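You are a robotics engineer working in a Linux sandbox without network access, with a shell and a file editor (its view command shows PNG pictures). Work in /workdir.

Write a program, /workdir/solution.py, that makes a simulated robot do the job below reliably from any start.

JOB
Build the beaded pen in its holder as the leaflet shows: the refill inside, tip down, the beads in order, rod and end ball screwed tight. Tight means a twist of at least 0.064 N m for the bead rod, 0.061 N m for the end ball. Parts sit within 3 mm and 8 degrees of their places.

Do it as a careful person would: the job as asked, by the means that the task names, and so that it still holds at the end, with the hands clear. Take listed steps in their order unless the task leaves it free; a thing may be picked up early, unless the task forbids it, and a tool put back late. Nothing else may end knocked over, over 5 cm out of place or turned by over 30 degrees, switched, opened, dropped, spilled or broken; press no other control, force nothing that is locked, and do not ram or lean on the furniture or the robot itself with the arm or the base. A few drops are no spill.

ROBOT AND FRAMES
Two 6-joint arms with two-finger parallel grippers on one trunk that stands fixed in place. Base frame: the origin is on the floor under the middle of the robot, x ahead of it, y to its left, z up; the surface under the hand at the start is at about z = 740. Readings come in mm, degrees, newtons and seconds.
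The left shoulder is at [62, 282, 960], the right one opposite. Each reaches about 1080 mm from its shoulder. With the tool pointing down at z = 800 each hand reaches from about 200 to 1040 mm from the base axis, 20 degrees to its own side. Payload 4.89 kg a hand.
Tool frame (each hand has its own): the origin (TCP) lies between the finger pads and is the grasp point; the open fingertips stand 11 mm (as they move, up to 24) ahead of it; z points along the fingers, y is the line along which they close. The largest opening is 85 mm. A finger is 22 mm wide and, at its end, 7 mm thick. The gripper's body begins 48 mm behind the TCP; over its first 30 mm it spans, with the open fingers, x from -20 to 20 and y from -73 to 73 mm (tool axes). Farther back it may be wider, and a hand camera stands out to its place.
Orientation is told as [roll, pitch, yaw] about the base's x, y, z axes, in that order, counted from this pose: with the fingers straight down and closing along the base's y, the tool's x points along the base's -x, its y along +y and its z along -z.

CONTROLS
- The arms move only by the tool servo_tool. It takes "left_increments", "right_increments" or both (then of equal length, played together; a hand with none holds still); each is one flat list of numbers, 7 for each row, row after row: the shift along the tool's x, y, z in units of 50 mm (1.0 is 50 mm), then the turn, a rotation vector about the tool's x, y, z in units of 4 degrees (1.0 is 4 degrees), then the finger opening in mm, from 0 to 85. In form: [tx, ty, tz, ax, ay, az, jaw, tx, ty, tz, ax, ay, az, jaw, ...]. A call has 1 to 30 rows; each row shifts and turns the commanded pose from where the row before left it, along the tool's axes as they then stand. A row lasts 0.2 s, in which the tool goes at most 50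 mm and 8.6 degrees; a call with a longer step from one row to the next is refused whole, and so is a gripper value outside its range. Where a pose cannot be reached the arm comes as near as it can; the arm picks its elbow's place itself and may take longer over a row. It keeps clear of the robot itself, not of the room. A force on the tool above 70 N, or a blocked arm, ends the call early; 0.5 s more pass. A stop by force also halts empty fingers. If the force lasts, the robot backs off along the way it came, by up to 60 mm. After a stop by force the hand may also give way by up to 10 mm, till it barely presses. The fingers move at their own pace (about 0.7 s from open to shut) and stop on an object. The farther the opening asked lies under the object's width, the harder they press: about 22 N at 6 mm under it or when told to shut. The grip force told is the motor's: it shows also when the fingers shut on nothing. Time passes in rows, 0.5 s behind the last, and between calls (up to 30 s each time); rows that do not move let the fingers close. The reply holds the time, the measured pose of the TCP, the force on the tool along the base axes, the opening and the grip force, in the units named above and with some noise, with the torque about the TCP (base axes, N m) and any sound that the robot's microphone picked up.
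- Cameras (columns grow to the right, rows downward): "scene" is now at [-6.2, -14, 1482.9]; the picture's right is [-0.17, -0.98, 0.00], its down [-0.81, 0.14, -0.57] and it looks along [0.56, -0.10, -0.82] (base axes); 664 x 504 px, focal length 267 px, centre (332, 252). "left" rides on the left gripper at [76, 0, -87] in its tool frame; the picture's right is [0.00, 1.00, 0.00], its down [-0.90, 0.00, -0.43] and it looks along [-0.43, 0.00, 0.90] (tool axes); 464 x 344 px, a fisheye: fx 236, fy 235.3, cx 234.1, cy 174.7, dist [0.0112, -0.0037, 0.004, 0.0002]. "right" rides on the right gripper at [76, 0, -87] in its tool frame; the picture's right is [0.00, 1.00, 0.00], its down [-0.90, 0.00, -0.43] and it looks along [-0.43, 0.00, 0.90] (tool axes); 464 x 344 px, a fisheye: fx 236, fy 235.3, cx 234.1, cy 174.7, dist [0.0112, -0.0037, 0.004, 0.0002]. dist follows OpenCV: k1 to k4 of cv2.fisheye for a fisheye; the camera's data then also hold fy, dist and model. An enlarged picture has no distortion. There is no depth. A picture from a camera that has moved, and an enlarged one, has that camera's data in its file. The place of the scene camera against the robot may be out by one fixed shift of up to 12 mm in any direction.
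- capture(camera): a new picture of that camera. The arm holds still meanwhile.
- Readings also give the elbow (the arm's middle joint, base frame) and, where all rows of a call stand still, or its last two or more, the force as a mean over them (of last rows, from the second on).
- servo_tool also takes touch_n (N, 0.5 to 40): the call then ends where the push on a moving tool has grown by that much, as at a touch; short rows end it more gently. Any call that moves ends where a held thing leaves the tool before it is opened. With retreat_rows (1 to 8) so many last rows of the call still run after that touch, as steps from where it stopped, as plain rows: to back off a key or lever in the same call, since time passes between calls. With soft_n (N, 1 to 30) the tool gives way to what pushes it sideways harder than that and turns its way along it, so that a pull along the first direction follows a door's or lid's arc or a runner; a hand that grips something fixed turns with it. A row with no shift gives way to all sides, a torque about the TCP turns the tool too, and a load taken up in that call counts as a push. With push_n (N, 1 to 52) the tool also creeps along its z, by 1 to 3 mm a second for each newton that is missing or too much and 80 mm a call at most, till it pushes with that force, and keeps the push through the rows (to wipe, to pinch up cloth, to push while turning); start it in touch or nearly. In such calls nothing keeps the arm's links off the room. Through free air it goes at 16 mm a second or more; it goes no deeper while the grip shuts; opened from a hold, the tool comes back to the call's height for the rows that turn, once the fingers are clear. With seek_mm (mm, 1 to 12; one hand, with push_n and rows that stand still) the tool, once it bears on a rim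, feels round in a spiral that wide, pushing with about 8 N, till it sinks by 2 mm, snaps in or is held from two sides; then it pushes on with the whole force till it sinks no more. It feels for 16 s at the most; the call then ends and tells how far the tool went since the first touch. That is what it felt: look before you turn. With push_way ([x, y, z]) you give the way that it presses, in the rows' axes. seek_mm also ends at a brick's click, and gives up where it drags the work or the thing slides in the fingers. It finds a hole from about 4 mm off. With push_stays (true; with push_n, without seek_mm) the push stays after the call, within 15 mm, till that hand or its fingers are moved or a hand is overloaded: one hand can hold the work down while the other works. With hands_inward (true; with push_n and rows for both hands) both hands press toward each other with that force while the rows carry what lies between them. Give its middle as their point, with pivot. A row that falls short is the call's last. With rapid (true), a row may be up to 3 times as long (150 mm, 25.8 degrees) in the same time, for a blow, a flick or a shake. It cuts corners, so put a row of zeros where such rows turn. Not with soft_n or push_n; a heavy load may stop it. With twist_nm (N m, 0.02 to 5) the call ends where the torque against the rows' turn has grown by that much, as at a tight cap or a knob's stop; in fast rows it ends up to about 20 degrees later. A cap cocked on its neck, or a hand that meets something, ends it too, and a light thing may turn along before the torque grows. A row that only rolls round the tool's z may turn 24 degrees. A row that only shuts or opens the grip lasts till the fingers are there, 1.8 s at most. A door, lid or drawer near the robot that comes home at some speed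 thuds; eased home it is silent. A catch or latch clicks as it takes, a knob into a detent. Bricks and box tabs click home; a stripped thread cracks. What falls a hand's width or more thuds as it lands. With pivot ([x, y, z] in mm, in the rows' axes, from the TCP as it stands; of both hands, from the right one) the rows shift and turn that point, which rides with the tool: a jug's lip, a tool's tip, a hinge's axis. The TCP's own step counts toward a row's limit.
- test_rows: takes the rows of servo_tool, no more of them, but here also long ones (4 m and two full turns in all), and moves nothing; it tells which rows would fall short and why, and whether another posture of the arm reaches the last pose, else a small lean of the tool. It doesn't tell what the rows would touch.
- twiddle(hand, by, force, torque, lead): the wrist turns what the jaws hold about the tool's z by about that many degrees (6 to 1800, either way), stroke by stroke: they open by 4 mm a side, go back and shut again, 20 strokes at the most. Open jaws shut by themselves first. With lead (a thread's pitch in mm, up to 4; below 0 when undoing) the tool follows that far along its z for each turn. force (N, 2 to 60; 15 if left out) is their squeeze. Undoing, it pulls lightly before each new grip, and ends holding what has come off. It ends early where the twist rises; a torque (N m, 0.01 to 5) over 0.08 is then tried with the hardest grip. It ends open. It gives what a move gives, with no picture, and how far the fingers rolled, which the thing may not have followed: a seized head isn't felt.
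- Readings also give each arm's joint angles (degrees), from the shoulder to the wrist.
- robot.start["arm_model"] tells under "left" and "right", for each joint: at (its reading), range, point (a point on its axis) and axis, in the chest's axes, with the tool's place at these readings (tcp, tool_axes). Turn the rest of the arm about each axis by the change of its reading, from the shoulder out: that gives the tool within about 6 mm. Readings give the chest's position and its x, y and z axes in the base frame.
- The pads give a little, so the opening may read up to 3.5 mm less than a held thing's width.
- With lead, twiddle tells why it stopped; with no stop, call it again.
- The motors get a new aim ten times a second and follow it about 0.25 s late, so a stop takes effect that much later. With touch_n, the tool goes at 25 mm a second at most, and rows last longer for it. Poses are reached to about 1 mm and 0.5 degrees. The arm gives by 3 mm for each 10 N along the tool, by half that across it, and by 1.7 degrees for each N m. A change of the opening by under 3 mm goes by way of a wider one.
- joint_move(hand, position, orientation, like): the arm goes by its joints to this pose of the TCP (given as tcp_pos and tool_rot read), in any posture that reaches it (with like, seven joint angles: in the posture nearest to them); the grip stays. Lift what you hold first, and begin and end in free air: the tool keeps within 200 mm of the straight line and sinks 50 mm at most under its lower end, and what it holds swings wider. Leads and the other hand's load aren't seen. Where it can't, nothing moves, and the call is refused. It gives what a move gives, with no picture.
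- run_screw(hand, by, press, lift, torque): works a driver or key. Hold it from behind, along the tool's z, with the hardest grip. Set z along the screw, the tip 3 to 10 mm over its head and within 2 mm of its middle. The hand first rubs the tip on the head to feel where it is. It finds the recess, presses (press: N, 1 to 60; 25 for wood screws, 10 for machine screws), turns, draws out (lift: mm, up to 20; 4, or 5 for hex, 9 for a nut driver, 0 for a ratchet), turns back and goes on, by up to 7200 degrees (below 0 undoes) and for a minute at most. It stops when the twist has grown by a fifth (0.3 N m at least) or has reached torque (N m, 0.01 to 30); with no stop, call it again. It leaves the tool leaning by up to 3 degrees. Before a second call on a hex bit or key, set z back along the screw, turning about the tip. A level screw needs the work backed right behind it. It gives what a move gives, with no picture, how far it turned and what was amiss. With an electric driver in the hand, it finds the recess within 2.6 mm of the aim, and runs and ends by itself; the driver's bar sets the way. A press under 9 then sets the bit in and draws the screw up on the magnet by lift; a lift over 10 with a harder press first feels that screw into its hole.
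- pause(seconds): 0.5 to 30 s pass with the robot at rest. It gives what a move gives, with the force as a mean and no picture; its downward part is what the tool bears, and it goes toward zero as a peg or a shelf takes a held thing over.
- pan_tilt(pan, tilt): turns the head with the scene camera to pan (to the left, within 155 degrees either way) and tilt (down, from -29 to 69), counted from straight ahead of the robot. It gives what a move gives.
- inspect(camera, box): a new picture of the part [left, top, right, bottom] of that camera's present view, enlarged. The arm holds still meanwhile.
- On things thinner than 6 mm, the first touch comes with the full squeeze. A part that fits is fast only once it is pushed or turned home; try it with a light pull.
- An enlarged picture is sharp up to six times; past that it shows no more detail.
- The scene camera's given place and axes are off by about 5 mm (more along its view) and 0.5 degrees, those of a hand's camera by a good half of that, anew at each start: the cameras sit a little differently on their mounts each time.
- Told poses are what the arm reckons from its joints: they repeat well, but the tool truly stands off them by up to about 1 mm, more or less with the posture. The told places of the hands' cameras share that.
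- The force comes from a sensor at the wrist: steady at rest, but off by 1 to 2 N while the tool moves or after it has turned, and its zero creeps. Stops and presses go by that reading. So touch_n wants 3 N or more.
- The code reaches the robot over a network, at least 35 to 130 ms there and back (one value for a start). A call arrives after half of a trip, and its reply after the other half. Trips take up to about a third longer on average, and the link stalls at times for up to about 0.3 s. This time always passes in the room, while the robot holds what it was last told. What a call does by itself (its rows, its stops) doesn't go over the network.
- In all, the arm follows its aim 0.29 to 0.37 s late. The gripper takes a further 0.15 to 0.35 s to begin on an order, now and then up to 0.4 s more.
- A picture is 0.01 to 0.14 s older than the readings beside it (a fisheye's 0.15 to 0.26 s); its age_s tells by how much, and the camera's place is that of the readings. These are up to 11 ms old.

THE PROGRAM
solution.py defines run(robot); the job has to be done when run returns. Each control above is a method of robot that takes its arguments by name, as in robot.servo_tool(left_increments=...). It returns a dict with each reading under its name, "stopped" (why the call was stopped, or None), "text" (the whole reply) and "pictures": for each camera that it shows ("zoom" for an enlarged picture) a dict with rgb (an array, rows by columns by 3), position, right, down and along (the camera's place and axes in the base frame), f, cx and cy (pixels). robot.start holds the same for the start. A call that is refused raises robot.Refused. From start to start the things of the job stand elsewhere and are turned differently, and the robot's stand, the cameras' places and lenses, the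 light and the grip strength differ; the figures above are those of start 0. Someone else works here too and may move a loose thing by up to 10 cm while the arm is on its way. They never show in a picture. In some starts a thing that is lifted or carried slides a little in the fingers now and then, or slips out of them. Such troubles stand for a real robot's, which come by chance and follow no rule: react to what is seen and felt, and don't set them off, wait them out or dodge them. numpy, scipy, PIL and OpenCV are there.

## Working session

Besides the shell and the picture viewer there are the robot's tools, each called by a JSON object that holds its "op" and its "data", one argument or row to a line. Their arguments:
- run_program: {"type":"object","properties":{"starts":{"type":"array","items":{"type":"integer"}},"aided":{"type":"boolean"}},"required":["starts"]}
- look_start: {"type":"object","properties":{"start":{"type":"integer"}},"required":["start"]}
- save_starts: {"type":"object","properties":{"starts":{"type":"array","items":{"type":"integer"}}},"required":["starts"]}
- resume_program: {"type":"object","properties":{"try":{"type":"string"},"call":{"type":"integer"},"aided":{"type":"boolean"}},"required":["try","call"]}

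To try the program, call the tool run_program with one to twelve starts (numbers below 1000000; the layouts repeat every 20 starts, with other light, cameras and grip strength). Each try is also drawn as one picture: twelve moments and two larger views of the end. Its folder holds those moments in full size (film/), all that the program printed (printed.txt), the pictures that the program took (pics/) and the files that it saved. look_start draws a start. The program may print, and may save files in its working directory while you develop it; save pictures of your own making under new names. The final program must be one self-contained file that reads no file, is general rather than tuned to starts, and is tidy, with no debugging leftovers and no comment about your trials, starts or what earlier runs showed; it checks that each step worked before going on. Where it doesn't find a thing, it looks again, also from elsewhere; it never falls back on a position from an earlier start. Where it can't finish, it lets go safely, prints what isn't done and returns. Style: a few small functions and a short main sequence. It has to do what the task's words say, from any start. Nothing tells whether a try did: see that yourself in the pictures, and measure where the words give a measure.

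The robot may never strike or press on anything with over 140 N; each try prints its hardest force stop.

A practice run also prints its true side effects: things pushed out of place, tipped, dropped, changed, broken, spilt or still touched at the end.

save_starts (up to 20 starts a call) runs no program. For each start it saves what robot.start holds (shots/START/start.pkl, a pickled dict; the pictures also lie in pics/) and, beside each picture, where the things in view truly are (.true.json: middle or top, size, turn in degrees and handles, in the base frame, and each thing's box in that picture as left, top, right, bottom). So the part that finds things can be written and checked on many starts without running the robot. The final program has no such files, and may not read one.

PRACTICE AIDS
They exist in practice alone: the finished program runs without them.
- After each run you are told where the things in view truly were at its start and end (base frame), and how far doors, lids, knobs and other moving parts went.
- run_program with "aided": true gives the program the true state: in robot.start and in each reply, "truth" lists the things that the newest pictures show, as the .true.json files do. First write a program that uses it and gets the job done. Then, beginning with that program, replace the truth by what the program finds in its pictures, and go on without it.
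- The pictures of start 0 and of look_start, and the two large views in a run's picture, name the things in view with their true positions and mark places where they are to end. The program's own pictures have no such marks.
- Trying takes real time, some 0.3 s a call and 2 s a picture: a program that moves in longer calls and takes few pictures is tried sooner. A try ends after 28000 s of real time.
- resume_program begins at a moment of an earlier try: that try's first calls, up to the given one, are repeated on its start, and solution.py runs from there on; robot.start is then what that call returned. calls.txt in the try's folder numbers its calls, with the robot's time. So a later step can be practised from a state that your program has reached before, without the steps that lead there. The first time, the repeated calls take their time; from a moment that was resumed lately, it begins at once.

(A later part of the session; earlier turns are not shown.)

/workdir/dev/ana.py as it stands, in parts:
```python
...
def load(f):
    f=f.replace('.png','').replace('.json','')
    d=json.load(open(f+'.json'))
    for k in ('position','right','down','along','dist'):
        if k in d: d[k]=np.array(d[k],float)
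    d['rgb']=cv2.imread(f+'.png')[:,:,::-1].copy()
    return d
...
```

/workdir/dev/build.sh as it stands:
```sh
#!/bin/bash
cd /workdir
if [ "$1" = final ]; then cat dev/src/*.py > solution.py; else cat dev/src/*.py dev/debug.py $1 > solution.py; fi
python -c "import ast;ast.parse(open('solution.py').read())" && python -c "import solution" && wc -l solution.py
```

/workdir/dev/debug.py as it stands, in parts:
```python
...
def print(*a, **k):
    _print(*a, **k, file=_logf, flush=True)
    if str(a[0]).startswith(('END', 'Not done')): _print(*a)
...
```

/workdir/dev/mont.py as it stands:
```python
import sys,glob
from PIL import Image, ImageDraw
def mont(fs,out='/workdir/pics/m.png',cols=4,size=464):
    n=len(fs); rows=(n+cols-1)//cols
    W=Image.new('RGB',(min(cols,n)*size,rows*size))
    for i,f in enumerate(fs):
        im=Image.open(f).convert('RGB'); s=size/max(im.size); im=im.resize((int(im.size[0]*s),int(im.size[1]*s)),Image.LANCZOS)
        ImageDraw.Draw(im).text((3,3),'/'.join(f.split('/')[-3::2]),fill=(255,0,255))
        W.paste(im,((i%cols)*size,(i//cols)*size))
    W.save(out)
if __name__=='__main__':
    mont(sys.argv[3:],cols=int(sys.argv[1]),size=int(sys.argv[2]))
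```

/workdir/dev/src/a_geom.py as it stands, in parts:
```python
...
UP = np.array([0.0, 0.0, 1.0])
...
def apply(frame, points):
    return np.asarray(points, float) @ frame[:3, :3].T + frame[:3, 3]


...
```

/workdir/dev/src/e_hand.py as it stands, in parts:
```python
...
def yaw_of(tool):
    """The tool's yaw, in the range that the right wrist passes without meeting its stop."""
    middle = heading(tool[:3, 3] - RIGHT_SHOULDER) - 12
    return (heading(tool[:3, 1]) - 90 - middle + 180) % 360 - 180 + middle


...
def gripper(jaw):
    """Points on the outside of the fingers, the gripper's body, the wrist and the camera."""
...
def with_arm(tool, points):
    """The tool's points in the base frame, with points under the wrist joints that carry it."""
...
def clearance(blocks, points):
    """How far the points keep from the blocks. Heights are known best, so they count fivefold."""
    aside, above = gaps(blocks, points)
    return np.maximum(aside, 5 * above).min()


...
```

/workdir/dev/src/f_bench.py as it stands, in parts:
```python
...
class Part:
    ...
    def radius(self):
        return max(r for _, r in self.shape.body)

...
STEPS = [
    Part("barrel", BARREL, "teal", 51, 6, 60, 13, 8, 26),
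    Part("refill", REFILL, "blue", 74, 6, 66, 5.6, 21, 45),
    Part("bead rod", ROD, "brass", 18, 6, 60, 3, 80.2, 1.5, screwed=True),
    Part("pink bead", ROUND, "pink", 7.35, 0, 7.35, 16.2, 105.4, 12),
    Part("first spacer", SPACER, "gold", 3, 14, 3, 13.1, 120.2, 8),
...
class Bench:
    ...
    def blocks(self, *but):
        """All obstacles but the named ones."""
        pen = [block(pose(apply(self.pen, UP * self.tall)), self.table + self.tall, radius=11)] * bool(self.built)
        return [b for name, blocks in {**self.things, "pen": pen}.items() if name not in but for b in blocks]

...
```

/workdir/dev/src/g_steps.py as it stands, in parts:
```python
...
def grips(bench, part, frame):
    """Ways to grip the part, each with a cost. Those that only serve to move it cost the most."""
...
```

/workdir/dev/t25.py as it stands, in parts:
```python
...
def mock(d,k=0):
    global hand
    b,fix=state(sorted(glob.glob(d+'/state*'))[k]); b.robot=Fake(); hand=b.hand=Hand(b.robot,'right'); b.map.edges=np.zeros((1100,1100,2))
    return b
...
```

{"op": "run_program", "data": {
  "starts": [0,4,5,8,11,12,14,18]
}}

```text
start 0: the program ran to its end; ended at 412 s after 238 calls; force stops 0; side effects: none; picture: runs/028_start0/film.png
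truly, at the start (base frame, mm): pen barrel middle [405.0, 130.0, 785.0], turned -55.0 degrees; ink refill middle [432.0, 93.0, 785.0], turned -55.0 degrees; pink bead middle [567.0, -33.0, 747.0], turned 28.0 degrees; gold spacer middle [557.0, -190.0, 757.0], turned -26.0 degrees; dotted bead middle [579.0, 131.0, 748.0], turned 146.0 degrees; gold spacer middle [664.0, -185.0, 757.0], turned -26.0 degrees; yellow bead middle [742.0, -17.0, 747.0], turned -17.0 degrees; bead rod middle [458.0, 54.0, 790.0], turned -55.0 degrees; end ball middle [600.0, -210.0, 760.0], turned -26.0 degrees; purple bead middle [642.0, -230.0, 761.0], turned -26.0 degrees; green bead middle [579.0, -145.0, 761.0], turned -26.0 degrees; beaded pen leaflet middle [794.0, 142.0, 873.0], turned -48.0 degrees; bead board middle [621.0, -165.0, 749.0], turned -26.0 degrees; green tape middle [823.0, -372.0, 749.0], turned -155.0 degrees; pen parts rack middle [431.0, 93.0, 758.0], turned -55.0 degrees; eraser middle [876.0, -319.0, 748.0], turned -37.0 degrees
truly, at the end (base frame, mm): pen barrel middle [600.0, 6.0, 787.0], turned 70.0 degrees; ink refill middle [601.0, 6.0, 800.0], turned 110.0 degrees; pink bead middle [567.0, -33.0, 747.0], turned 28.0 degrees; gold spacer middle [557.0, -190.0, 757.0], turned -26.0 degrees; dotted bead middle [579.0, 131.0, 748.0], turned 146.0 degrees; gold spacer middle [664.0, -185.0, 757.0], turned -26.0 degrees; yellow bead middle [742.0, -17.0, 747.0], turned -17.0 degrees; bead rod middle [600.0, 6.0, 864.0], turned -26.0 degrees; end ball middle [600.0, -210.0, 760.0], turned -26.0 degrees; beaded pen leaflet middle [794.0, 142.0, 873.0], turned -48.0 degrees; green bead middle [579.0, -145.0, 761.0], turned -26.0 degrees; bead board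 middle [621.0, -165.0, 749.0], turned -26.0 degrees; purple bead middle [642.0, -230.0, 761.0], turned -26.0 degrees; pen parts rack middle [431.0, 93.0, 758.0], turned -55.0 degrees
Not done: pink bead, first spacer, dotted bead, second spacer, yellow bead, end ball - end of the long test
END built 3 troubles 4 calls 238 time 411.8 real 587 cpu 47

start 4: the program ran to its end; ended at 443 s after 249 calls; force stops 0; side effects: none; picture: runs/028_start4/film.png
truly, at the start (base frame, mm): pen barrel middle [472.0, 288.0, 785.0], turned -39.0 degrees; ink refill middle [509.0, 261.0, 785.0], turned -39.0 degrees; pink bead middle [378.0, 111.0, 747.0], turned 151.0 degrees; gold spacer middle [509.0, -25.0, 757.0], turned -55.0 degrees; dotted bead middle [657.0, 91.0, 748.0], turned -107.0 degrees; gold spacer middle [604.0, -73.0, 757.0], turned -55.0 degrees; yellow bead middle [607.0, -153.0, 747.0], turned 43.0 degrees; bead rod middle [544.0, 231.0, 790.0], turned -39.0 degrees; end ball middle [536.0, -63.0, 760.0], turned -55.0 degrees; beaded pen leaflet middle [723.0, 343.0, 873.0], turned -34.0 degrees; purple bead middle [563.0, -102.0, 761.0], turned -55.0 degrees; pen parts rack middle [507.0, 260.0, 758.0], turned -39.0 degrees; bead board middle [577.0, -35.0, 749.0], turned -55.0 degrees; green bead middle [550.0, 4.0, 761.0], turned -55.0 degrees; green tape middle [788.0, -266.0, 749.0], turned -155.0 degrees; eraser middle [841.0, -213.0, 748.0], turned -37.0 degrees
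truly, at the end (base frame, mm): pen barrel middle [565.0, 112.0, 787.0], turned -50.0 degrees; ink refill middle [565.0, 112.0, 800.0], turned -52.0 degrees; pink bead middle [378.0, 111.0, 747.0], turned 151.0 degrees; gold spacer middle [509.0, -25.0, 757.0], turned -55.0 degrees; dotted bead middle [657.0, 91.0, 748.0], turned -107.0 degrees; gold spacer middle [604.0, -73.0, 757.0], turned -55.0 degrees; yellow bead middle [607.0, -153.0, 747.0], turned 43.0 degrees; bead rod middle [565.0, 112.0, 864.0], turned 15.0 degrees; end ball middle [536.0, -63.0, 760.0], turned -55.0 degrees; green bead middle [550.0, 4.0, 761.0], turned -55.0 degrees; pen parts rack middle [507.0, 260.0, 758.0], turned -39.0 degrees; bead board middle [577.0, -35.0, 749.0], turned -55.0 degrees; purple bead middle [563.0, -102.0, 761.0], turned -55.0 degrees; beaded pen leaflet middle [723.0, 343.0, 873.0], turned -34.0 degrees
Not done: pink bead, first spacer, dotted bead, second spacer, yellow bead, end ball - end of the long test
END built 3 troubles 3 calls 249 time 442.8 real 620 cpu 51

start 5: the program ran to its end; ended at 687 s after 452 calls; force stops 0; side effects: none; picture: runs/028_start5/film.png
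truly, at the start (base frame, mm): pen barrel middle [444.0, 215.0, 785.0], turned -36.0 degrees; ink refill middle [481.0, 189.0, 785.0], turned -36.0 degrees; pink bead middle [503.0, 50.0, 747.0], turned -165.0 degrees; gold spacer middle [602.0, -51.0, 757.0], turned -51.0 degrees; dotted bead middle [586.0, 5.0, 748.0], turned -163.0 degrees; gold spacer middle [701.0, -92.0, 757.0], turned -51.0 degrees; yellow bead middle [583.0, 70.0, 747.0], turned -39.0 degrees; bead rod middle [518.0, 160.0, 790.0], turned -36.0 degrees; end ball middle [632.0, -88.0, 760.0], turned -51.0 degrees; pen parts rack middle [480.0, 188.0, 758.0], turned -36.0 degrees; beaded pen leaflet middle [754.0, 263.0, 873.0], turned -36.0 degrees; purple bead middle [662.0, -124.0, 761.0], turned -51.0 degrees; green bead middle [641.0, -20.0, 761.0], turned -51.0 degrees; bead board middle [671.0, -56.0, 749.0], turned -51.0 degrees; green tape middle [858.0, -266.0, 749.0], turned -155.0 degrees
truly, at the end (base frame, mm): pen barrel middle [636.0, 112.0, 787.0], turned -44.0 degrees; ink refill middle [572.0, 146.0, 750.0], turned 69.0 degrees; pink bead middle [503.0, 50.0, 747.0], turned -165.0 degrees; gold spacer middle [602.0, -51.0, 757.0], turned -51.0 degrees; dotted bead middle [586.0, 5.0, 748.0], turned -163.0 degrees; gold spacer middle [701.0, -92.0, 757.0], turned -51.0 degrees; yellow bead middle [583.0, 70.0, 747.0], turned -39.0 degrees; bead rod middle [518.0, 161.0, 790.0], turned -36.0 degrees; end ball middle [632.0, -88.0, 760.0], turned -51.0 degrees; beaded pen leaflet middle [754.0, 263.0, 873.0], turned -36.0 degrees; pen parts rack middle [480.0, 188.0, 758.0], turned -36.0 degrees; green bead middle [641.0, -20.0, 761.0], turned -51.0 degrees; bead board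 middle [671.0, -56.0, 749.0], turned -51.0 degrees; purple bead middle [662.0, -124.0, 761.0], turned -51.0 degrees
Not done (skipped): refill
Not done: refill, bead rod, pink bead, first spacer, dotted bead, second spacer, yellow bead, end ball - the refill could not be put in its place
END built 1 troubles 10 calls 452 time 686.5 real 928 cpu 135

start 8: the program ran to its end; ended at 927 s after 635 calls; force stops 0; side effects: none; picture: runs/028_start8/film.png
truly, at the start (base frame, mm): pen barrel middle [345.0, 3.0, 785.0], turned -9.0 degrees; ink refill middle [390.0, -3.0, 785.0], turned -9.0 degrees; pink bead middle [520.0, -216.0, 747.0], turned -97.0 degrees; gold spacer middle [618.0, -187.0, 757.0], turned -48.0 degrees; dotted bead middle [491.0, -122.0, 748.0], turned 135.0 degrees; gold spacer middle [718.0, -223.0, 757.0], turned -48.0 degrees; yellow bead middle [633.0, -265.0, 747.0], turned 111.0 degrees; bead rod middle [436.0, -11.0, 790.0], turned -9.0 degrees; end ball middle [649.0, -222.0, 760.0], turned -48.0 degrees; beaded pen leaflet middle [731.0, 55.0, 873.0], turned -48.0 degrees; green bead middle [655.0, -154.0, 761.0], turned -48.0 degrees; purple bead middle [681.0, -257.0, 761.0], turned -48.0 degrees; bead board middle [686.0, -188.0, 749.0], turned -48.0 degrees; green tape middle [823.0, -443.0, 749.0], turned -155.0 degrees; pen parts rack middle [390.0, -4.0, 758.0], turned -9.0 degrees; eraser middle [876.0, -390.0, 748.0], turned -37.0 degrees
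truly, at the end (base frame, mm): pen barrel middle [600.0, -65.0, 788.0], turned -165.0 degrees; ink refill middle [601.0, -65.0, 800.0], turned 122.0 degrees; pink bead middle [520.0, -216.0, 747.0], turned -97.0 degrees; gold spacer middle [618.0, -187.0, 757.0], turned -48.0 degrees; dotted bead middle [491.0, -122.0, 748.0], turned 135.0 degrees; gold spacer middle [718.0, -223.0, 757.0], turned -48.0 degrees; yellow bead middle [633.0, -265.0, 747.0], turned 111.0 degrees; bead rod middle [637.0, -12.0, 745.0], turned 81.0 degrees; end ball middle [649.0, -222.0, 760.0], turned -48.0 degrees; beaded pen leaflet middle [731.0, 55.0, 873.0], turned -48.0 degrees; green bead middle [655.0, -154.0, 761.0], turned -48.0 degrees; pen parts rack middle [389.0, -7.0, 758.0], turned -9.0 degrees; bead board middle [686.0, -188.0, 749.0], turned -48.0 degrees; purple bead middle [681.0, -257.0, 761.0], turned -48.0 degrees
truly, parts that move: club box left front ear turns from 90 (shut) to 0 (open) degrees: -0 at the start, -0 to -0 on the way, -0 at the end; club box left side turns from 90 (shut) to 0 (open) degrees: 0 at the start, 0 to 0 on the way, 0 at the end; club box left back ear turns from 90 (shut) to 0 (open) degrees: 0 at the start, 0 to 0 on the way, 0 at the end; club box left lid wing turns from 90 (shut) to 0 (open) degrees: 0 at the start, 0 to 0 on the way, 0 at the end
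Not done (skipped): bead rod
Not done: bead rod, pink bead, first spacer, dotted bead, second spacer, yellow bead, end ball - the bead rod could not be put in its place
END built 2 troubles 9 calls 635 time 927.1 real 1237 cpu 176

start 11: the program ran to its end; ended at 476 s after 291 calls; force stops 0; side effects: none; picture: runs/028_start11/film.png
truly, at the start (base frame, mm): pen barrel middle [393.0, 169.0, 785.0], turned -75.0 degrees; ink refill middle [406.0, 125.0, 785.0], turned -75.0 degrees; pink bead middle [332.0, -149.0, 747.0], turned -124.0 degrees; gold spacer middle [433.0, 5.0, 757.0], turned -86.0 degrees; dotted bead middle [544.0, 98.0, 748.0], turned -165.0 degrees; gold spacer middle [489.0, -86.0, 757.0], turned -86.0 degrees; yellow bead middle [329.0, -25.0, 747.0], turned 30.0 degrees; bead rod middle [417.0, 80.0, 790.0], turned -75.0 degrees; end ball middle [436.0, -42.0, 760.0], turned -86.0 degrees; beaded pen leaflet middle [757.0, 137.0, 873.0], turned -91.0 degrees; pen parts rack middle [405.0, 125.0, 758.0], turned -75.0 degrees; blue ribbon spool middle [809.0, -235.0, 754.0], turned 90.0 degrees; purple bead middle [439.0, -89.0, 761.0], turned -86.0 degrees; green bead middle [483.0, 8.0, 761.0], turned -86.0 degrees; bead board middle [486.0, -39.0, 749.0], turned -86.0 degrees; notepad middle [519.0, -345.0, 748.0], turned -94.0 degrees
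truly, at the end (base frame, mm): pen barrel middle [479.0, 80.0, 787.0], turned -93.0 degrees; ink refill middle [479.0, 81.0, 800.0], turned -139.0 degrees; pink bead middle [332.0, -149.0, 747.0], turned -124.0 degrees; gold spacer middle [433.0, 5.0, 757.0], turned -86.0 degrees; dotted bead middle [544.0, 98.0, 748.0], turned -165.0 degrees; gold spacer middle [489.0, -86.0, 757.0], turned -86.0 degrees; yellow bead middle [329.0, -25.0, 747.0], turned 30.0 degrees; bead rod middle [479.0, 80.0, 864.0], turned -14.0 degrees; end ball middle [436.0, -42.0, 760.0], turned -86.0 degrees; green bead middle [483.0, 8.0, 761.0], turned -86.0 degrees; purple bead middle [439.0, -89.0, 761.0], turned -86.0 degrees; bead board middle [486.0, -39.0, 749.0], turned -86.0 degrees; pen parts rack middle [405.0, 126.0, 758.0], turned -75.0 degrees; beaded pen leaflet middle [757.0, 137.0, 873.0], turned -91.0 degrees
Not done: pink bead, first spacer, dotted bead, second spacer, yellow bead, end ball - end of the long test
END built 3 troubles 4 calls 291 time 476.3 real 687 cpu 76

start 12: the program ran to its end; ended at 751 s after 511 calls; force stops 0; side effects: none; picture: runs/028_start12/film.png
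truly, at the start (base frame, mm): pen barrel middle [451.0, 25.0, 785.0], turned -36.0 degrees; ink refill middle [489.0, -1.0, 785.0], turned -36.0 degrees; pink bead middle [422.0, -21.0, 747.0], turned -83.0 degrees; gold spacer middle [544.0, -243.0, 757.0], turned -36.0 degrees; dotted bead middle [653.0, -38.0, 748.0], turned 140.0 degrees; gold spacer middle [650.0, -258.0, 757.0], turned -36.0 degrees; yellow bead middle [479.0, -181.0, 747.0], turned 73.0 degrees; bead rod middle [526.0, -29.0, 790.0], turned -36.0 degrees; end ball middle [582.0, -270.0, 760.0], turned -36.0 degrees; beaded pen leaflet middle [729.0, 123.0, 873.0], turned -54.0 degrees; purple bead middle [620.0, -298.0, 761.0], turned -36.0 degrees; bead board middle [612.0, -230.0, 749.0], turned -36.0 degrees; green bead middle [574.0, -202.0, 761.0], turned -36.0 degrees; green tape middle [823.0, -443.0, 749.0], turned -155.0 degrees; eraser middle [876.0, -390.0, 748.0], turned -37.0 degrees; pen parts rack middle [488.0, -1.0, 758.0], turned -36.0 degrees
truly, at the end (base frame, mm): pen barrel middle [601.0, -65.0, 787.0], turned -105.0 degrees; ink refill middle [600.0, -64.0, 800.0], turned -168.0 degrees; pink bead middle [422.0, -21.0, 747.0], turned -83.0 degrees; gold spacer middle [544.0, -243.0, 757.0], turned -36.0 degrees; dotted bead middle [653.0, -38.0, 748.0], turned 140.0 degrees; gold spacer middle [650.0, -258.0, 757.0], turned -36.0 degrees; yellow bead middle [479.0, -181.0, 747.0], turned 73.0 degrees; bead rod middle [571.0, -67.0, 753.0], turned 78.0 degrees; end ball middle [582.0, -270.0, 760.0], turned -36.0 degrees; green bead middle [574.0, -202.0, 761.0], turned -36.0 degrees; bead board middle [612.0, -230.0, 749.0], turned -36.0 degrees; purple bead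 middle [620.0, -298.0, 761.0], turned -36.0 degrees; pen parts rack middle [488.0, -1.0, 758.0], turned -36.0 degrees; beaded pen leaflet middle [729.0, 123.0, 873.0], turned -54.0 degrees
truly, parts that move: club box left front ear turns from 90 (shut) to 0 (open) degrees: -0 at the start, -0 to -0 on the way, -0 at the end
Not done (skipped): bead rod
Not done: bead rod, pink bead, first spacer, dotted bead, second spacer, yellow bead, end ball - the bead rod could not be put in its place
END built 2 troubles 11 calls 511 time 750.5 real 999 cpu 139

start 14: the program ran to its end; ended at 462 s after 277 calls; force stops 0; side effects: none; picture: runs/028_start14/film.png
truly, at the start (base frame, mm): pen barrel middle [409.0, 15.0, 785.0], turned -73.0 degrees; ink refill middle [423.0, -28.0, 785.0], turned -73.0 degrees; pink bead middle [742.0, -277.0, 747.0], turned 97.0 degrees; gold spacer middle [554.0, -187.0, 757.0], turned -35.0 degrees; dotted bead middle [624.0, 19.0, 748.0], turned 40.0 degrees; gold spacer middle [660.0, -201.0, 757.0], turned -35.0 degrees; yellow bead middle [803.0, -234.0, 747.0], turned 18.0 degrees; bead rod middle [435.0, -73.0, 790.0], turned -73.0 degrees; end ball middle [592.0, -214.0, 760.0], turned -35.0 degrees; beaded pen leaflet middle [708.0, 153.0, 873.0], turned -40.0 degrees; purple bead middle [631.0, -241.0, 761.0], turned -35.0 degrees; green tape middle [788.0, -407.0, 749.0], turned -155.0 degrees; bead board middle [621.0, -173.0, 749.0], turned -35.0 degrees; green bead middle [583.0, -146.0, 761.0], turned -35.0 degrees; pen parts rack middle [422.0, -28.0, 758.0], turned -73.0 degrees; eraser middle [841.0, -354.0, 748.0], turned -37.0 degrees
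truly, at the end (base frame, mm): pen barrel middle [522.0, -63.0, 746.0], turned 16.0 degrees; ink refill middle [423.0, -28.0, 785.0], turned -73.0 degrees; pink bead middle [742.0, -277.0, 747.0], turned 97.0 degrees; gold spacer middle [554.0, -187.0, 757.0], turned -35.0 degrees; dotted bead middle [624.0, 19.0, 748.0], turned 40.0 degrees; gold spacer middle [660.0, -201.0, 757.0], turned -35.0 degrees; yellow bead middle [803.0, -234.0, 747.0], turned 18.0 degrees; bead rod middle [435.0, -73.0, 790.0], turned -73.0 degrees; end ball middle [592.0, -214.0, 760.0], turned -35.0 degrees; beaded pen leaflet middle [708.0, 153.0, 873.0], turned -40.0 degrees; pen parts rack middle [422.0, -28.0, 758.0], turned -73.0 degrees; green bead middle [583.0, -146.0, 761.0], turned -35.0 degrees; bead board middle [621.0, -173.0, 749.0], turned -35.0 degrees; purple bead middle [631.0, -241.0, 761.0], turned -35.0 degrees
truly, parts that move: club box left front ear turns from 90 (shut) to 0 (open) degrees: -0 at the start, -0 to -0 on the way, -0 at the end
Not done (skipped): barrel
Not done: barrel, refill, bead rod, pink bead, first spacer, dotted bead, second spacer, yellow bead, end ball - the barrel could not be put in its place
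END built 0 troubles 8 calls 277 time 461.7 real 685 cpu 138

start 18: the program ran to its end; ended at 1369 s after 1951 calls; force stops 0; side effects: none; picture: runs/028_start18/film.png
truly, at the start (base frame, mm): pen barrel middle [461.0, 113.0, 785.0], turned -59.0 degrees; ink refill middle [486.0, 75.0, 785.0], turned -59.0 degrees; pink bead middle [670.0, -18.0, 747.0], turned 9.0 degrees; gold spacer middle [619.0, -179.0, 757.0], turned -62.0 degrees; dotted bead middle [482.0, -132.0, 748.0], turned 78.0 degrees; yellow bead middle [496.0, -58.0, 747.0], turned 23.0 degrees; bead rod middle [509.0, 35.0, 790.0], turned -59.0 degrees; beaded pen leaflet middle [724.0, 204.0, 873.0], turned -34.0 degrees; purple bead middle [663.0, -262.0, 761.0], turned -62.0 degrees; pen parts rack middle [485.0, 75.0, 758.0], turned -59.0 degrees; green bead middle [663.0, -155.0, 761.0], turned -62.0 degrees; bead board middle [685.0, -197.0, 749.0], turned -62.0 degrees; green tape middle [788.0, -407.0, 749.0], turned -155.0 degrees; eraser middle [841.0, -354.0, 748.0], turned -37.0 degrees
truly, at the end (base frame, mm): pen barrel middle [565.0, -29.0, 788.0], turned -165.0 degrees; ink refill middle [564.0, -29.0, 800.0], turned 104.0 degrees; pink bead middle [670.0, -18.0, 747.0], turned 9.0 degrees; dotted bead middle [482.0, -132.0, 748.0], turned 78.0 degrees; gold spacer middle [707.0, -238.0, 757.0], turned -62.0 degrees; yellow bead middle [496.0, -58.0, 747.0], turned 23.0 degrees; bead rod middle [551.0, 3.0, 752.0], turned 60.0 degrees; pen parts rack middle [484.0, 75.0, 758.0], turned -59.0 degrees; beaded pen leaflet middle [724.0, 204.0, 873.0], turned -34.0 degrees; green bead middle [663.0, -155.0, 761.0], turned -62.0 degrees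; bead board middle [685.0, -197.0, 749.0], turned -62.0 degrees; purple bead middle [663.0, -262.0, 761.0], turned -62.0 degrees
truly, parts that move: club box left side turns from 90 (shut) to 0 (open) degrees: 0 at the start, 0 to 0 on the way, 0 at the end; club box left front ear turns from 90 (shut) to 0 (open) degrees: -0 at the start, -0 to -0 on the way, -0 at the end; club box left back ear turns from 90 (shut) to 0 (open) degrees: 0 at the start, 0 to 0 on the way, 0 at the end; club box left lid wing turns from 90 (shut) to 0 (open) degrees: 0 at the start, 0 to 0 on the way, 0 at the end; club box back wall turns from 90 (shut) to 0 (open) degrees: -0 at the start, -0 to -0 on the way, -0 at the end; club box lid turns from 90 (shut) to 0 (open) degrees: -0 at the start, -0 to -0 on the way, -0 at the end; club box lid flap turns from 90 (shut) to 0 (open) degrees: 0 at the start, 0 to 0 on the way, 0 at the end; club box front wall turns from 90 (shut) to 0 (open) degrees: -0 at the start, -0 to -0 on the way, -0 at the end
Not done (skipped): bead rod
Not done: bead rod, pink bead, first spacer, dotted bead, second spacer, yellow bead, end ball - the bead rod could not be put in its place
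END built 2 troubles 11 calls 1951 time 1369.5 real 1929 cpu 227
```

```bash
cd /workdir; for s in 5 8 12 14 18; do echo "== $s"; grep -E "DROP|TROUBLE|REACH|put_down|RISE|    ! " runs/028_start$s/log.txt | grep -v TOUCH | cut -c1-170; done
```

```text
== 5
  DROP barrel at row 8 of 11 [635.9  113.2  920.93]
  TROUBLE in insert barrel [52]: dropped on purpose
    RISE barrel inf lean 0.0 
    REACH the arm fell short goal [637.17 110.38 854.41] yaw 68 tool [638.08 110.77 860.7 ] yaw 68 [32.7, 46.6, 0.0, 65.8, 112.7, 90.1, -35.0]
    ! 108 stopped in row 1 (right hand): the held thing left the tool; the commanded pose is now the measured one [] [638.58 110.57 886.1 ] F [-0.5, 0.4, -0.4] w 20.9
    REACH stopped in row 1 (right hand): the held thing left the tool; the commanded pose is now the measured one goal [638.08 110.77 900.76] yaw 68 tool [638.58 110.57 8
  TROUBLE in pick barrel [112]: it is no longer where it was
    RISE barrel inf lean 0.0 
    RISE barrel -0.07 lean 0.4 
  DROP refill at row 6 of 9 [634.82 112.   931.85]
    ! 180 None ['heard: thud'] [635.07 111.83 925.1 ] F [0.0, 0.7, -0.2] w 12.0
  TROUBLE in insert refill [181]: dropped on purpose
    RISE refill inf lean 0.4 
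  TROUBLE in pick refill [216]: there is no room to grip it
    RISE refill inf lean 0.4 
  TROUBLE in find refill [287]: it is not to be seen
    RISE refill inf lean 0.4 
  TROUBLE in pick refill [341]: there is no room to grip it
    RISE refill inf lean 0.4 
  TROUBLE in pick refill [375]: there is no room to grip it
    RISE refill inf lean 0.4 
  TROUBLE in pick refill [408]: there is no room to grip it
    RISE refill inf lean 0.4 
  TROUBLE in pick refill [443]: there is no room to grip it
    RISE refill inf lean 0.4 
  TROUBLE in add refill [451]: the refill could not be put in its place
== 8
  DROP barrel at row 10 of 12 [600.15 -65.24 887.08]
  TROUBLE in insert barrel [52]: dropped on purpose
    RISE barrel inf lean 0.0 
[110] put_down barrel
    RISE barrel inf lean 0.0 
  TROUBLE in pick barrel [156]: it is no longer where it was
    RISE barrel inf lean 0.0 
    RISE barrel 0.64 lean 0.1 
  DROP refill at row 6 of 11 [547.63 -49.69 930.37]
    ! 228 None ['heard: thud'] [599.84 -65.08 927.23] F [-0.2, 0.1, 0.6] w 12.0
  TROUBLE in insert refill [229]: dropped on purpose
    RISE refill inf lean 0.1 
    RISE refill 0.4 lean 0.6 
  DROP bead rod at row 7 of 10 [601.65 -65.39 945.63]
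  TROUBLE in insert bead rod [301]: dropped on purpose
    RISE bead rod inf lean 0.6 
[362] put_down bead rod
    RISE bead rod inf lean 0.6 
    RISE bead rod inf lean 1.8 
  TROUBLE in pick bead rod [523]: there is no room to grip it
    RISE bead rod inf lean 1.8 
  TROUBLE in pick bead rod [557]: there is no room to grip it
    RISE bead rod inf lean 1.8 
  TROUBLE in pick bead rod [592]: there is no room to grip it
    RISE bead rod inf lean 1.8 
  TROUBLE in pick bead rod [626]: there is no room to grip it
    RISE bead rod inf lean 1.8 
  TROUBLE in add bead rod [634]: the bead rod could not be put in its place
== 12
  DROP barrel at row 2 of 9 [501.25  -4.15 926.95]
  TROUBLE in insert barrel [52]: dropped on purpose
    RISE barrel inf lean 0.0 
  TROUBLE in pick barrel [88]: it is no longer where it was
    RISE barrel inf lean 0.0 
    RISE barrel 0.51 lean 0.2 
  DROP refill at row 2 of 12 [512.23 -11.6  929.58]
    ! 176 None ['heard: thud'] [599.51 -65.71 926.  ] F [-1.4, -1.8, -2.9] w 11.9
  TROUBLE in insert refill [177]: dropped on purpose
    RISE refill inf lean 0.2 
    RISE refill 0.3 lean 0.4 
  DROP bead rod at row 2 of 8 [556.54 -42.69 936.25]
  TROUBLE in insert bead rod [252]: dropped on purpose
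    RISE bead rod inf lean 0.4 
    REACH stopped in row 1 (right hand): the force on the tool changed by as much as was asked; the commanded pose now lies on the row's line, as far along as the tool go
  TROUBLE in pick bead rod [307]: stopped in row 1 (right hand): the force on the tool changed by as much as was asked; the commanded pose now lies on the row's line, as 
    RISE bead rod inf lean 0.4 
    REACH stopped in row 1 (right hand): the force on the tool changed by as much as was asked; the commanded pose now lies on the row's line, as far along as the tool go
  TROUBLE in pick bead rod [345]: stopped in row 1 (right hand): the force on the tool changed by as much as was asked; the commanded pose now lies on the row's line, as 
    RISE bead rod inf lean 0.4 
    REACH stopped in row 2 (right hand): the force on the tool changed by as much as was asked; the commanded pose now lies on the row's line, as far along as the tool go
  TROUBLE in pick bead rod [384]: stopped in row 2 (right hand): the force on the tool changed by as much as was asked; the commanded pose now lies on the row's line, as 
    RISE bead rod inf lean 0.4 
    REACH stopped in row 1 (right hand): the force on the tool changed by as much as was asked; the commanded pose now lies on the row's line, as far along as the tool go
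  TROUBLE in pick bead rod [423]: stopped in row 1 (right hand): the force on the tool changed by as much as was asked; the commanded pose now lies on the row's line, as 
    RISE bead rod inf lean 0.4 
    REACH stopped in row 1 (right hand): the force on the tool changed by as much as was asked; the commanded pose now lies on the row's line, as far along as the tool go
  TROUBLE in pick bead rod [462]: stopped in row 1 (right hand): the force on the tool changed by as much as was asked; the commanded pose now lies on the row's line, as 
    RISE bead rod inf lean 0.4 
    REACH stopped in row 1 (right hand): the force on the tool changed by as much as was asked; the commanded pose now lies on the row's line, as far along as the tool go
  TROUBLE in pick bead rod [501]: stopped in row 1 (right hand): the force on the tool changed by as much as was asked; the commanded pose now lies on the row's line, as 
    RISE bead rod inf lean 0.4 
  TROUBLE in add bead rod [510]: the bead rod could not be put in its place
== 14
  DROP barrel at row 6 of 9 [564.81 -29.45 921.81]
    ! 51 None ['heard: thud'] [564.18 -29.43 886.6 ] F [0.1, 0.0, -0.6] w 19.0
  TROUBLE in insert barrel [52]: dropped on purpose
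    RISE barrel inf lean 0.0 
  TROUBLE in pick barrel [85]: there is no room to grip it
    RISE barrel inf lean 0.0 
    REACH stopped in row 2 (right hand): the force on the tool changed by as much as was asked; the commanded pose now lies on the row's line, as far along as the tool go
  TROUBLE in pick barrel [125]: stopped in row 2 (right hand): the force on the tool changed by as much as was asked; the commanded pose now lies on the row's line, as fa
    RISE barrel inf lean 0.0 
  TROUBLE in pick barrel [160]: there is no room to grip it
    RISE barrel inf lean 0.0 
    REACH stopped in row 2 (right hand): the force on the tool changed by as much as was asked; the commanded pose now lies on the row's line, as far along as the tool go
  TROUBLE in pick barrel [200]: stopped in row 2 (right hand): the force on the tool changed by as much as was asked; the commanded pose now lies on the row's line, as fa
    RISE barrel inf lean 0.0 
  TROUBLE in pick barrel [234]: there is no room to grip it
    RISE barrel inf lean 0.0 
  TROUBLE in pick barrel [268]: there is no room to grip it
    RISE barrel inf lean 0.0 
  TROUBLE in add barrel [276]: the barrel could not be put in its place
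== 18
  DROP barrel at row 2 of 9 [496.53  65.18 927.29]
  TROUBLE in insert barrel [52]: dropped on purpose
    RISE barrel inf lean 0.0 
[93] put_down barrel
    RISE barrel inf lean 0.0 
    RISE barrel 0.63 lean 0.5 
  DROP refill at row 4 of 14 [517.8   35.72 928.18]
  TROUBLE in insert refill [173]: dropped on purpose
    RISE refill inf lean 0.5 
  TROUBLE in pick refill [213]: the fingers missed it
    RISE refill inf lean 0.5 
    RISE refill 0.4 lean 1.1 
  DROP bead rod at row 1 of 9 [518.77  23.9  934.59]
  TROUBLE in insert bead rod [297]: dropped on purpose
    RISE bead rod inf lean 1.1 
  TROUBLE in find bead rod [504]: it is not to be seen
    RISE bead rod inf lean 1.1 
    REACH stopped in row 2 (right hand): the force on the tool changed by as much as was asked; the commanded pose now lies on the row's line, as far along as the tool go
  TROUBLE in pick bead rod [613]: stopped in row 2 (right hand): the force on the tool changed by as much as was asked; the commanded pose now lies on the row's line, as 
    RISE bead rod inf lean 1.1 
  TROUBLE in find bead rod [877]: it is not to be seen
    RISE bead rod inf lean 1.1 
  TROUBLE in find bead rod [1228]: it is not to be seen
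    RISE bead rod inf lean 1.1 
  TROUBLE in find bead rod [1567]: it is not to be seen
    RISE bead rod inf lean 1.1 
  TROUBLE in find bead rod [1942]: it is not to be seen
    RISE bead rod inf lean 1.1 
  TROUBLE in add bead rod [1950]: the bead rod could not be put in its place
```

```bash
cd /workdir && for s in 5 8 12 14 18; do ls runs/028_start$s/fit*fit_fallen* | tail -4 | tr '\n' ' '; echo; ls runs/028_start$s/noroom* 2>/dev/null| tr '\n' ' '; echo; done; grep -v cannot runs/028_start12/log.txt | sed -n '/DROP bead rod/,/\[345\]/p' | cut -c1-330
```

```text
runs/028_start5/fit103a_fit_fallen.jpg runs/028_start5/fit103b_fit_fallen.jpg runs/028_start5/fit107a_fit_fallen.jpg runs/028_start5/fit107b_fit_fallen.jpg 
runs/028_start5/noroom216.pkl runs/028_start5/noroom341.pkl runs/028_start5/noroom375.pkl runs/028_start5/noroom408.pkl runs/028_start5/noroom443.pkl 
runs/028_start8/fit137a_fit_fallen.jpg runs/028_start8/fit137b_fit_fallen.jpg runs/028_start8/fit141a_fit_fallen.jpg runs/028_start8/fit141b_fit_fallen.jpg 
runs/028_start8/noroom523.pkl runs/028_start8/noroom557.pkl runs/028_start8/noroom592.pkl runs/028_start8/noroom626.pkl 
runs/028_start12/fit114a_fit_fallen.jpg runs/028_start12/fit114b_fit_fallen.jpg runs/028_start12/fit119a_fit_fallen.jpg runs/028_start12/fit119b_fit_fallen.jpg 

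runs/028_start14/fit106a_fit_fallen.jpg runs/028_start14/fit106b_fit_fallen.jpg runs/028_start14/fit107a_fit_fallen.jpg runs/028_start14/fit107b_fit_fallen.jpg 
runs/028_start14/noroom085.pkl runs/028_start14/noroom160.pkl runs/028_start14/noroom234.pkl runs/028_start14/noroom268.pkl 
runs/028_start18/fit143a_fit_fallen.jpg runs/028_start18/fit143b_fit_fallen.jpg runs/028_start18/fit151a_fit_fallen.jpg runs/028_start18/fit151b_fit_fallen.jpg 

  DROP bead rod at row 2 of 8 [556.54 -42.69 936.25]
  TROUBLE in insert bead rod [252]: dropped on purpose
[254] on_pen bead rod
    fit89 on_pen m=0.11 at [600.56 -64.23 879.22] tilt 0.2 d [-0.52  0.01 -1.76] [-0.2 -0.5 -0. ]
    RISE bead rod inf lean 0.4 
[260] find bead rod
[260] survey bead rod
    survey 90 wood [ 0.09 -0.31  5.37]
    fit94 fit_fallen m=0.66 at [571.18 -66.45 752.21] tilt 96.3 d [ 3.1  -0.18  0.01] [ 0.9 -3.7 -0.1]
    tint bead rod True 0.05 [ 0.12 -0.75] [ 0.16 -0.57] [ 0.11 -0.66] [ 0.16 -0.63]
[303] pick bead rod
    fit95 pick m=0.77 at [583.54 -77.2  750.44] tilt 96.3 d [ 0.28 -0.19  0.  ] [-0.  0. -0.]
    ! 307 TOUCH [] [562.87 -59.3  784.3 ] F [-0.1, 0.0, -0.3] w 11.2
    REACH stopped in row 1 (right hand): the force on the tool changed by as much as was asked; the commanded pose now lies on the row's line, as far along as the tool got goal [562.59 -60.49 774.13] yaw -31 tool [562.87 -59.3  784.3 ] yaw -31 [23.0, 33.7, 0.0, 103.4, 137.2, 89.9, 54.2]
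  TROUBLE in pick bead rod [307]: stopped in row 1 (right hand): the force on the tool changed by as much as was asked; the commanded pose now lies on the row's line, as far along as the tool got
[309] on_pen bead rod
    fit96 on_pen m=0.15 at [602.96 -59.32 878.64] tilt 1.6 d [ 1.88  4.92 -2.34] [-1.7 -0.8 -0. ]
    RISE bead rod inf lean 0.4 
[316] find bead rod
[316] survey bead rod
    survey 97 wood [ 0.09 -0.31  5.32]
    fit99 fit_fallen m=0.60 at [571.26 -65.72 751.82] tilt 96.8 d [-0.02  0.29 -3.75] [ 0.8 -0.6  0.1]
    tint bead rod True 0.04 [ 0.14 -0.78] [ 0.15 -0.59] [ 0.15 -0.69] [ 0.17 -0.63]
[341] pick bead rod
    fit100 pick m=0.81 at [583.94 -76.43 749.9 ] tilt 96.8 d [ 0.31 -0.51  0.  ] [-0.  0.  0.]
    ! 345 TOUCH [] [562.63 -59.64 784.1 ] F [0.1, 0.6, 0.9] w 11.5
    REACH stopped in row 1 (right hand): the force on the tool changed by as much as was asked; the commanded pose now lies on the row's line, as far along as the tool got goal [562.53 -60.35 773.78] yaw -30 tool [562.63 -59.64 784.1 ] yaw -30 [23.0, 33.7, 0.0, 103.3, 137.0, 89.9, 52.6]
  TROUBLE in pick bead rod [345]: stopped in row 1 (right hand): the force on the tool changed by as much as was asked; the commanded pose now lies on the row's line, as far along as the tool got
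```

```bash
cd /workdir && python dev/mont.py 4 380 $(for s in 5 8 12 14; do ls runs/028_start$s/fit*fit_fallen* | tail -2; done) $(ls runs/028_start18/fit*_pick* | tail -1) $(ls runs/028_start12/fit*_pick* | tail -1) $(ls runs/028_start14/fit*_pick* | tail -1) $(ls runs/028_start18/fit*fit_fallen* | tail -1)
```

```text
(no output)
```

View /workdir/pics/m.png

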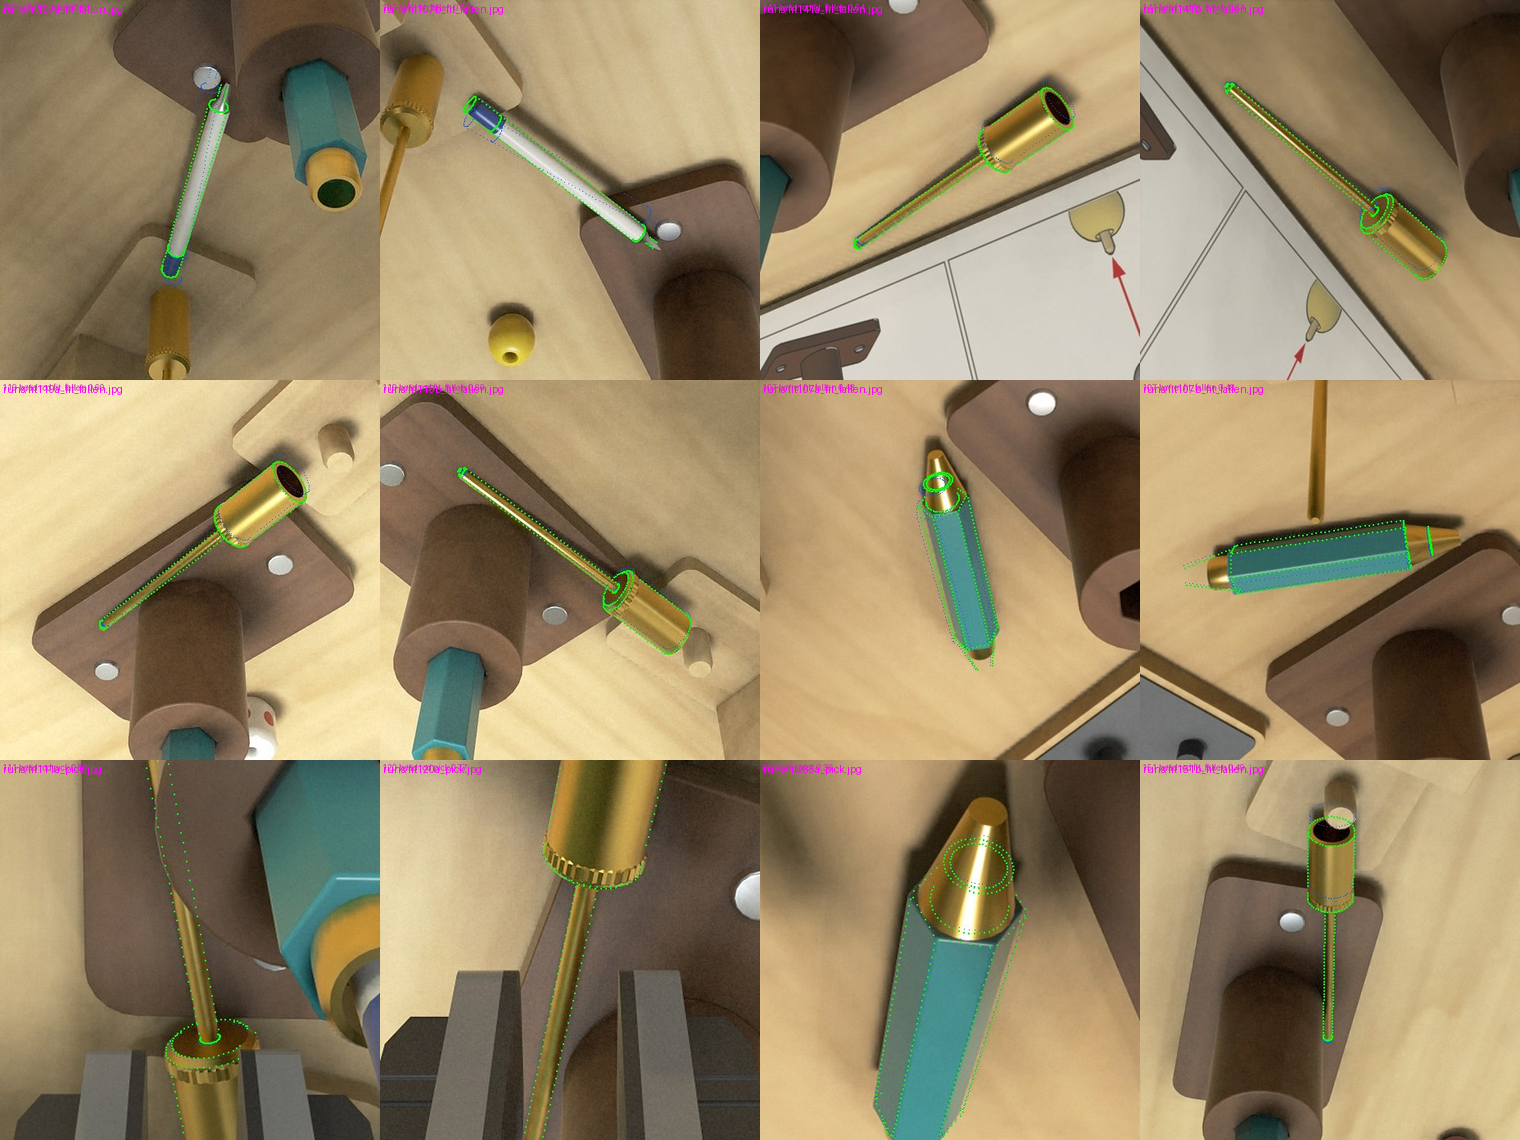

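```bash
cd /workdir && dev/build.sh >/dev/null; cat > dev/t27.py <<'E'
from dev.t25 import *
from collections import Counter
def why(d,f,p):
    things,pen,n,frame,table,facing=pk.load(open(f,'rb'))
    b=mock(d); b.things,b.pen,b.built,b.table,b.facing=things,pen,STEPS[:n],table,facing
    print(f,'pen',pen[:2,3],'foot',frame[:3,3],'top',apply(frame,UP*p.length),list(things))
    named={k:v for k,v in things.items() if k!=p.name}; named['pen']=b.blocks(*things) 
    ways=[p]+[replace(p,hold=z,width=2*p.shape.radius(z)) for z in (40,19) if p.long]
    for way in ways:
        g=gripper(way.width+8); res=[]
        for c,t in grips(b,way,frame):
            pts=with_arm(t,g); cl={k:clearance(v,pts) for k,v in named.items() if v}
            k=min(cl,key=cl.get); res.append((cl[k],k,c,yaw_of(t),np.degrees(np.arcsin(np.clip(t[2,0],-1,1))),{a:round(x,1) for a,x in cl.items() if x<1}))
        res.sort(key=lambda r:-r[0]); print(' hold',way.hold,len(res),Counter(r[1] for r in res))
        for r in res[:3]: print('    %.1f %s cost %.1f yaw %.0f pitch %.0f'%r[:5],r[5])
why('runs/028_start5','runs/028_start5/noroom341.pkl',STEPS[1])
why('runs/028_start8','runs/028_start8/noroom557.pkl',STEPS[2])
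why('runs/028_start14','runs/028_start14/noroom160.pkl',STEPS[0])
E
python -m dev.t27
```

```text
runs/028_start5/noroom341.pkl pen [635.95 113.22] foot [608.48 133.27 750.79] top [535.4  158.58 747.57] ['leaflet', 'beyond', 'table', 'holder', 'board', 'pegs', 'rack', 'bead rod', 'pink bead', 'dotted bead', 'yellow bead', 'refill']
 hold 66 1350 Counter({'bead rod': 498, 'rack': 357, 'pen': 253, 'holder': 171, 'table': 71})
    -0.0 rack cost 25.5 yaw 161 pitch -0 {'rack': np.float64(-0.0)}
    -0.0 rack cost 25.7 yaw 161 pitch -0 {'rack': np.float64(-0.0)}
    -0.0 rack cost 26.3 yaw 161 pitch -0 {'rack': np.float64(-0.0)}
 hold 40 1350 Counter({'rack': 455, 'pen': 316, 'holder': 270, 'bead rod': 172, 'table': 137})
    -0.0 rack cost 25.5 yaw 161 pitch -0 {'rack': np.float64(-0.0)}
    -0.0 rack cost 25.7 yaw 161 pitch -0 {'rack': np.float64(-0.0)}
    -0.0 rack cost 26.3 yaw 161 pitch -0 {'rack': np.float64(-0.0)}
 hold 19 1350 Counter({'holder': 775, 'pen': 241, 'bead rod': 230, 'table': 72, 'rack': 32})
    -0.0 holder cost 25.5 yaw 161 pitch -0 {'holder': np.float64(-0.0), 'rack': np.float64(-0.0)}
    -0.0 holder cost 25.7 yaw 161 pitch -0 {'holder': np.float64(-0.0), 'rack': np.float64(-0.0)}
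    -0.0 holder cost 26.3 yaw 161 pitch -0 {'holder': np.float64(-0.0), 'rack': np.float64(-0.0)}
runs/028_start8/noroom557.pkl pen [599.97 -64.14] foot [600.16  10.22 749.28] top [673.87 -36.53 740.83] ['leaflet', 'beyond', 'table', 'holder', 'board', 'pegs', 'rack', 'pink bead', 'dotted bead', 'yellow bead', 'bead rod']
 hold 60 1350 Counter({'leaflet': 637, 'pen': 510, 'holder': 175, 'pegs': 18, 'dotted bead': 10})
    -0.0 leaflet cost 25.7 yaw -32 pitch 12 {'leaflet': np.float64(-0.0), 'table': np.float64(-0.0), 'pen': np.float64(0.3)}
    -0.0 leaflet cost 25.9 yaw -32 pitch 12 {'leaflet': np.float64(-0.0), 'table': np.float64(-0.0), 'pen': np.float64(0.6)}
    -0.0 leaflet cost 26.4 yaw -32 pitch 12 {'leaflet': np.float64(-0.0), 'table': np.float64(-0.0), 'pen': np.float64(0.9)}
 hold 40 1350 Counter({'leaflet': 695, 'pen': 643, 'dotted bead': 7, 'holder': 5})
    -0.0 leaflet cost 26.2 yaw -32 pitch -24 {'leaflet': np.float64(-0.0), 'table': np.float64(-0.0), 'pen': np.float64(0.5)}
    -0.0 leaflet cost 26.7 yaw -32 pitch -24 {'leaflet': np.float64(-0.0), 'table': np.float64(-0.0)}
    -0.0 leaflet cost 27.7 yaw -32 pitch -24 {'leaflet': np.float64(-0.0), 'table': np.float64(-0.0)}
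 hold 19 1350 Counter({'leaflet': 691, 'pen': 556, 'holder': 103})
    -0.0 leaflet cost 25.7 yaw -32 pitch -12 {'leaflet': np.float64(-0.0), 'table': np.float64(-0.0)}
    -0.0 leaflet cost 25.9 yaw -32 pitch -12 {'leaflet': np.float64(-0.0), 'table': np.float64(-0.0)}
    -0.0 leaflet cost 26.4 yaw -32 pitch -12 {'leaflet': np.float64(-0.0)}
runs/028_start14/noroom160.pkl pen [564.74 -29.51] foot [510.56 -25.63 746.  ] top [ 531.96 -101.06  746.04] ['leaflet', 'beyond', 'table', 'holder', 'board', 'pegs', 'refill', 'rack', 'bead rod', 'pink bead', 'dotted bead', 'yellow bead', 'barrel']
 hold 60 1350 Counter({'holder': 488, 'table': 422, 'rack': 346, 'pegs': 94})
    -0.0 table cost 25.6 yaw -74 pitch -0 {'table': np.float64(-0.0), 'rack': np.float64(-0.0)}
    -0.0 rack cost 25.8 yaw -74 pitch -0 {'rack': np.float64(-0.0)}
    -0.0 rack cost 26.4 yaw -74 pitch -0 {'rack': np.float64(-0.0)}
 hold 40 1350 Counter({'holder': 616, 'table': 377, 'rack': 263, 'pegs': 55, 'refill': 39})
    -0.0 rack cost 26.4 yaw -74 pitch -0 {'rack': np.float64(-0.0)}
    -0.0 rack cost 27.3 yaw -74 pitch -0 {'rack': np.float64(-0.0)}
    -0.0 rack cost 28.1 yaw -74 pitch -0 {'rack': np.float64(-0.0)}
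 hold 19 1350 Counter({'holder': 827, 'table': 424, 'rack': 42, 'pegs': 32, 'leaflet': 25})
    -0.0 holder cost 27.7 yaw -74 pitch -12 {'holder': np.float64(-0.0), 'rack': np.float64(-0.0)}
    -0.0 holder cost 28.6 yaw -74 pitch -12 {'holder': np.float64(-0.0), 'rack': np.float64(-0.0)}
    -0.0 holder cost 27.7 yaw -74 pitch -12 {'holder': np.float64(-0.0), 'rack': np.float64(-0.0)}
```

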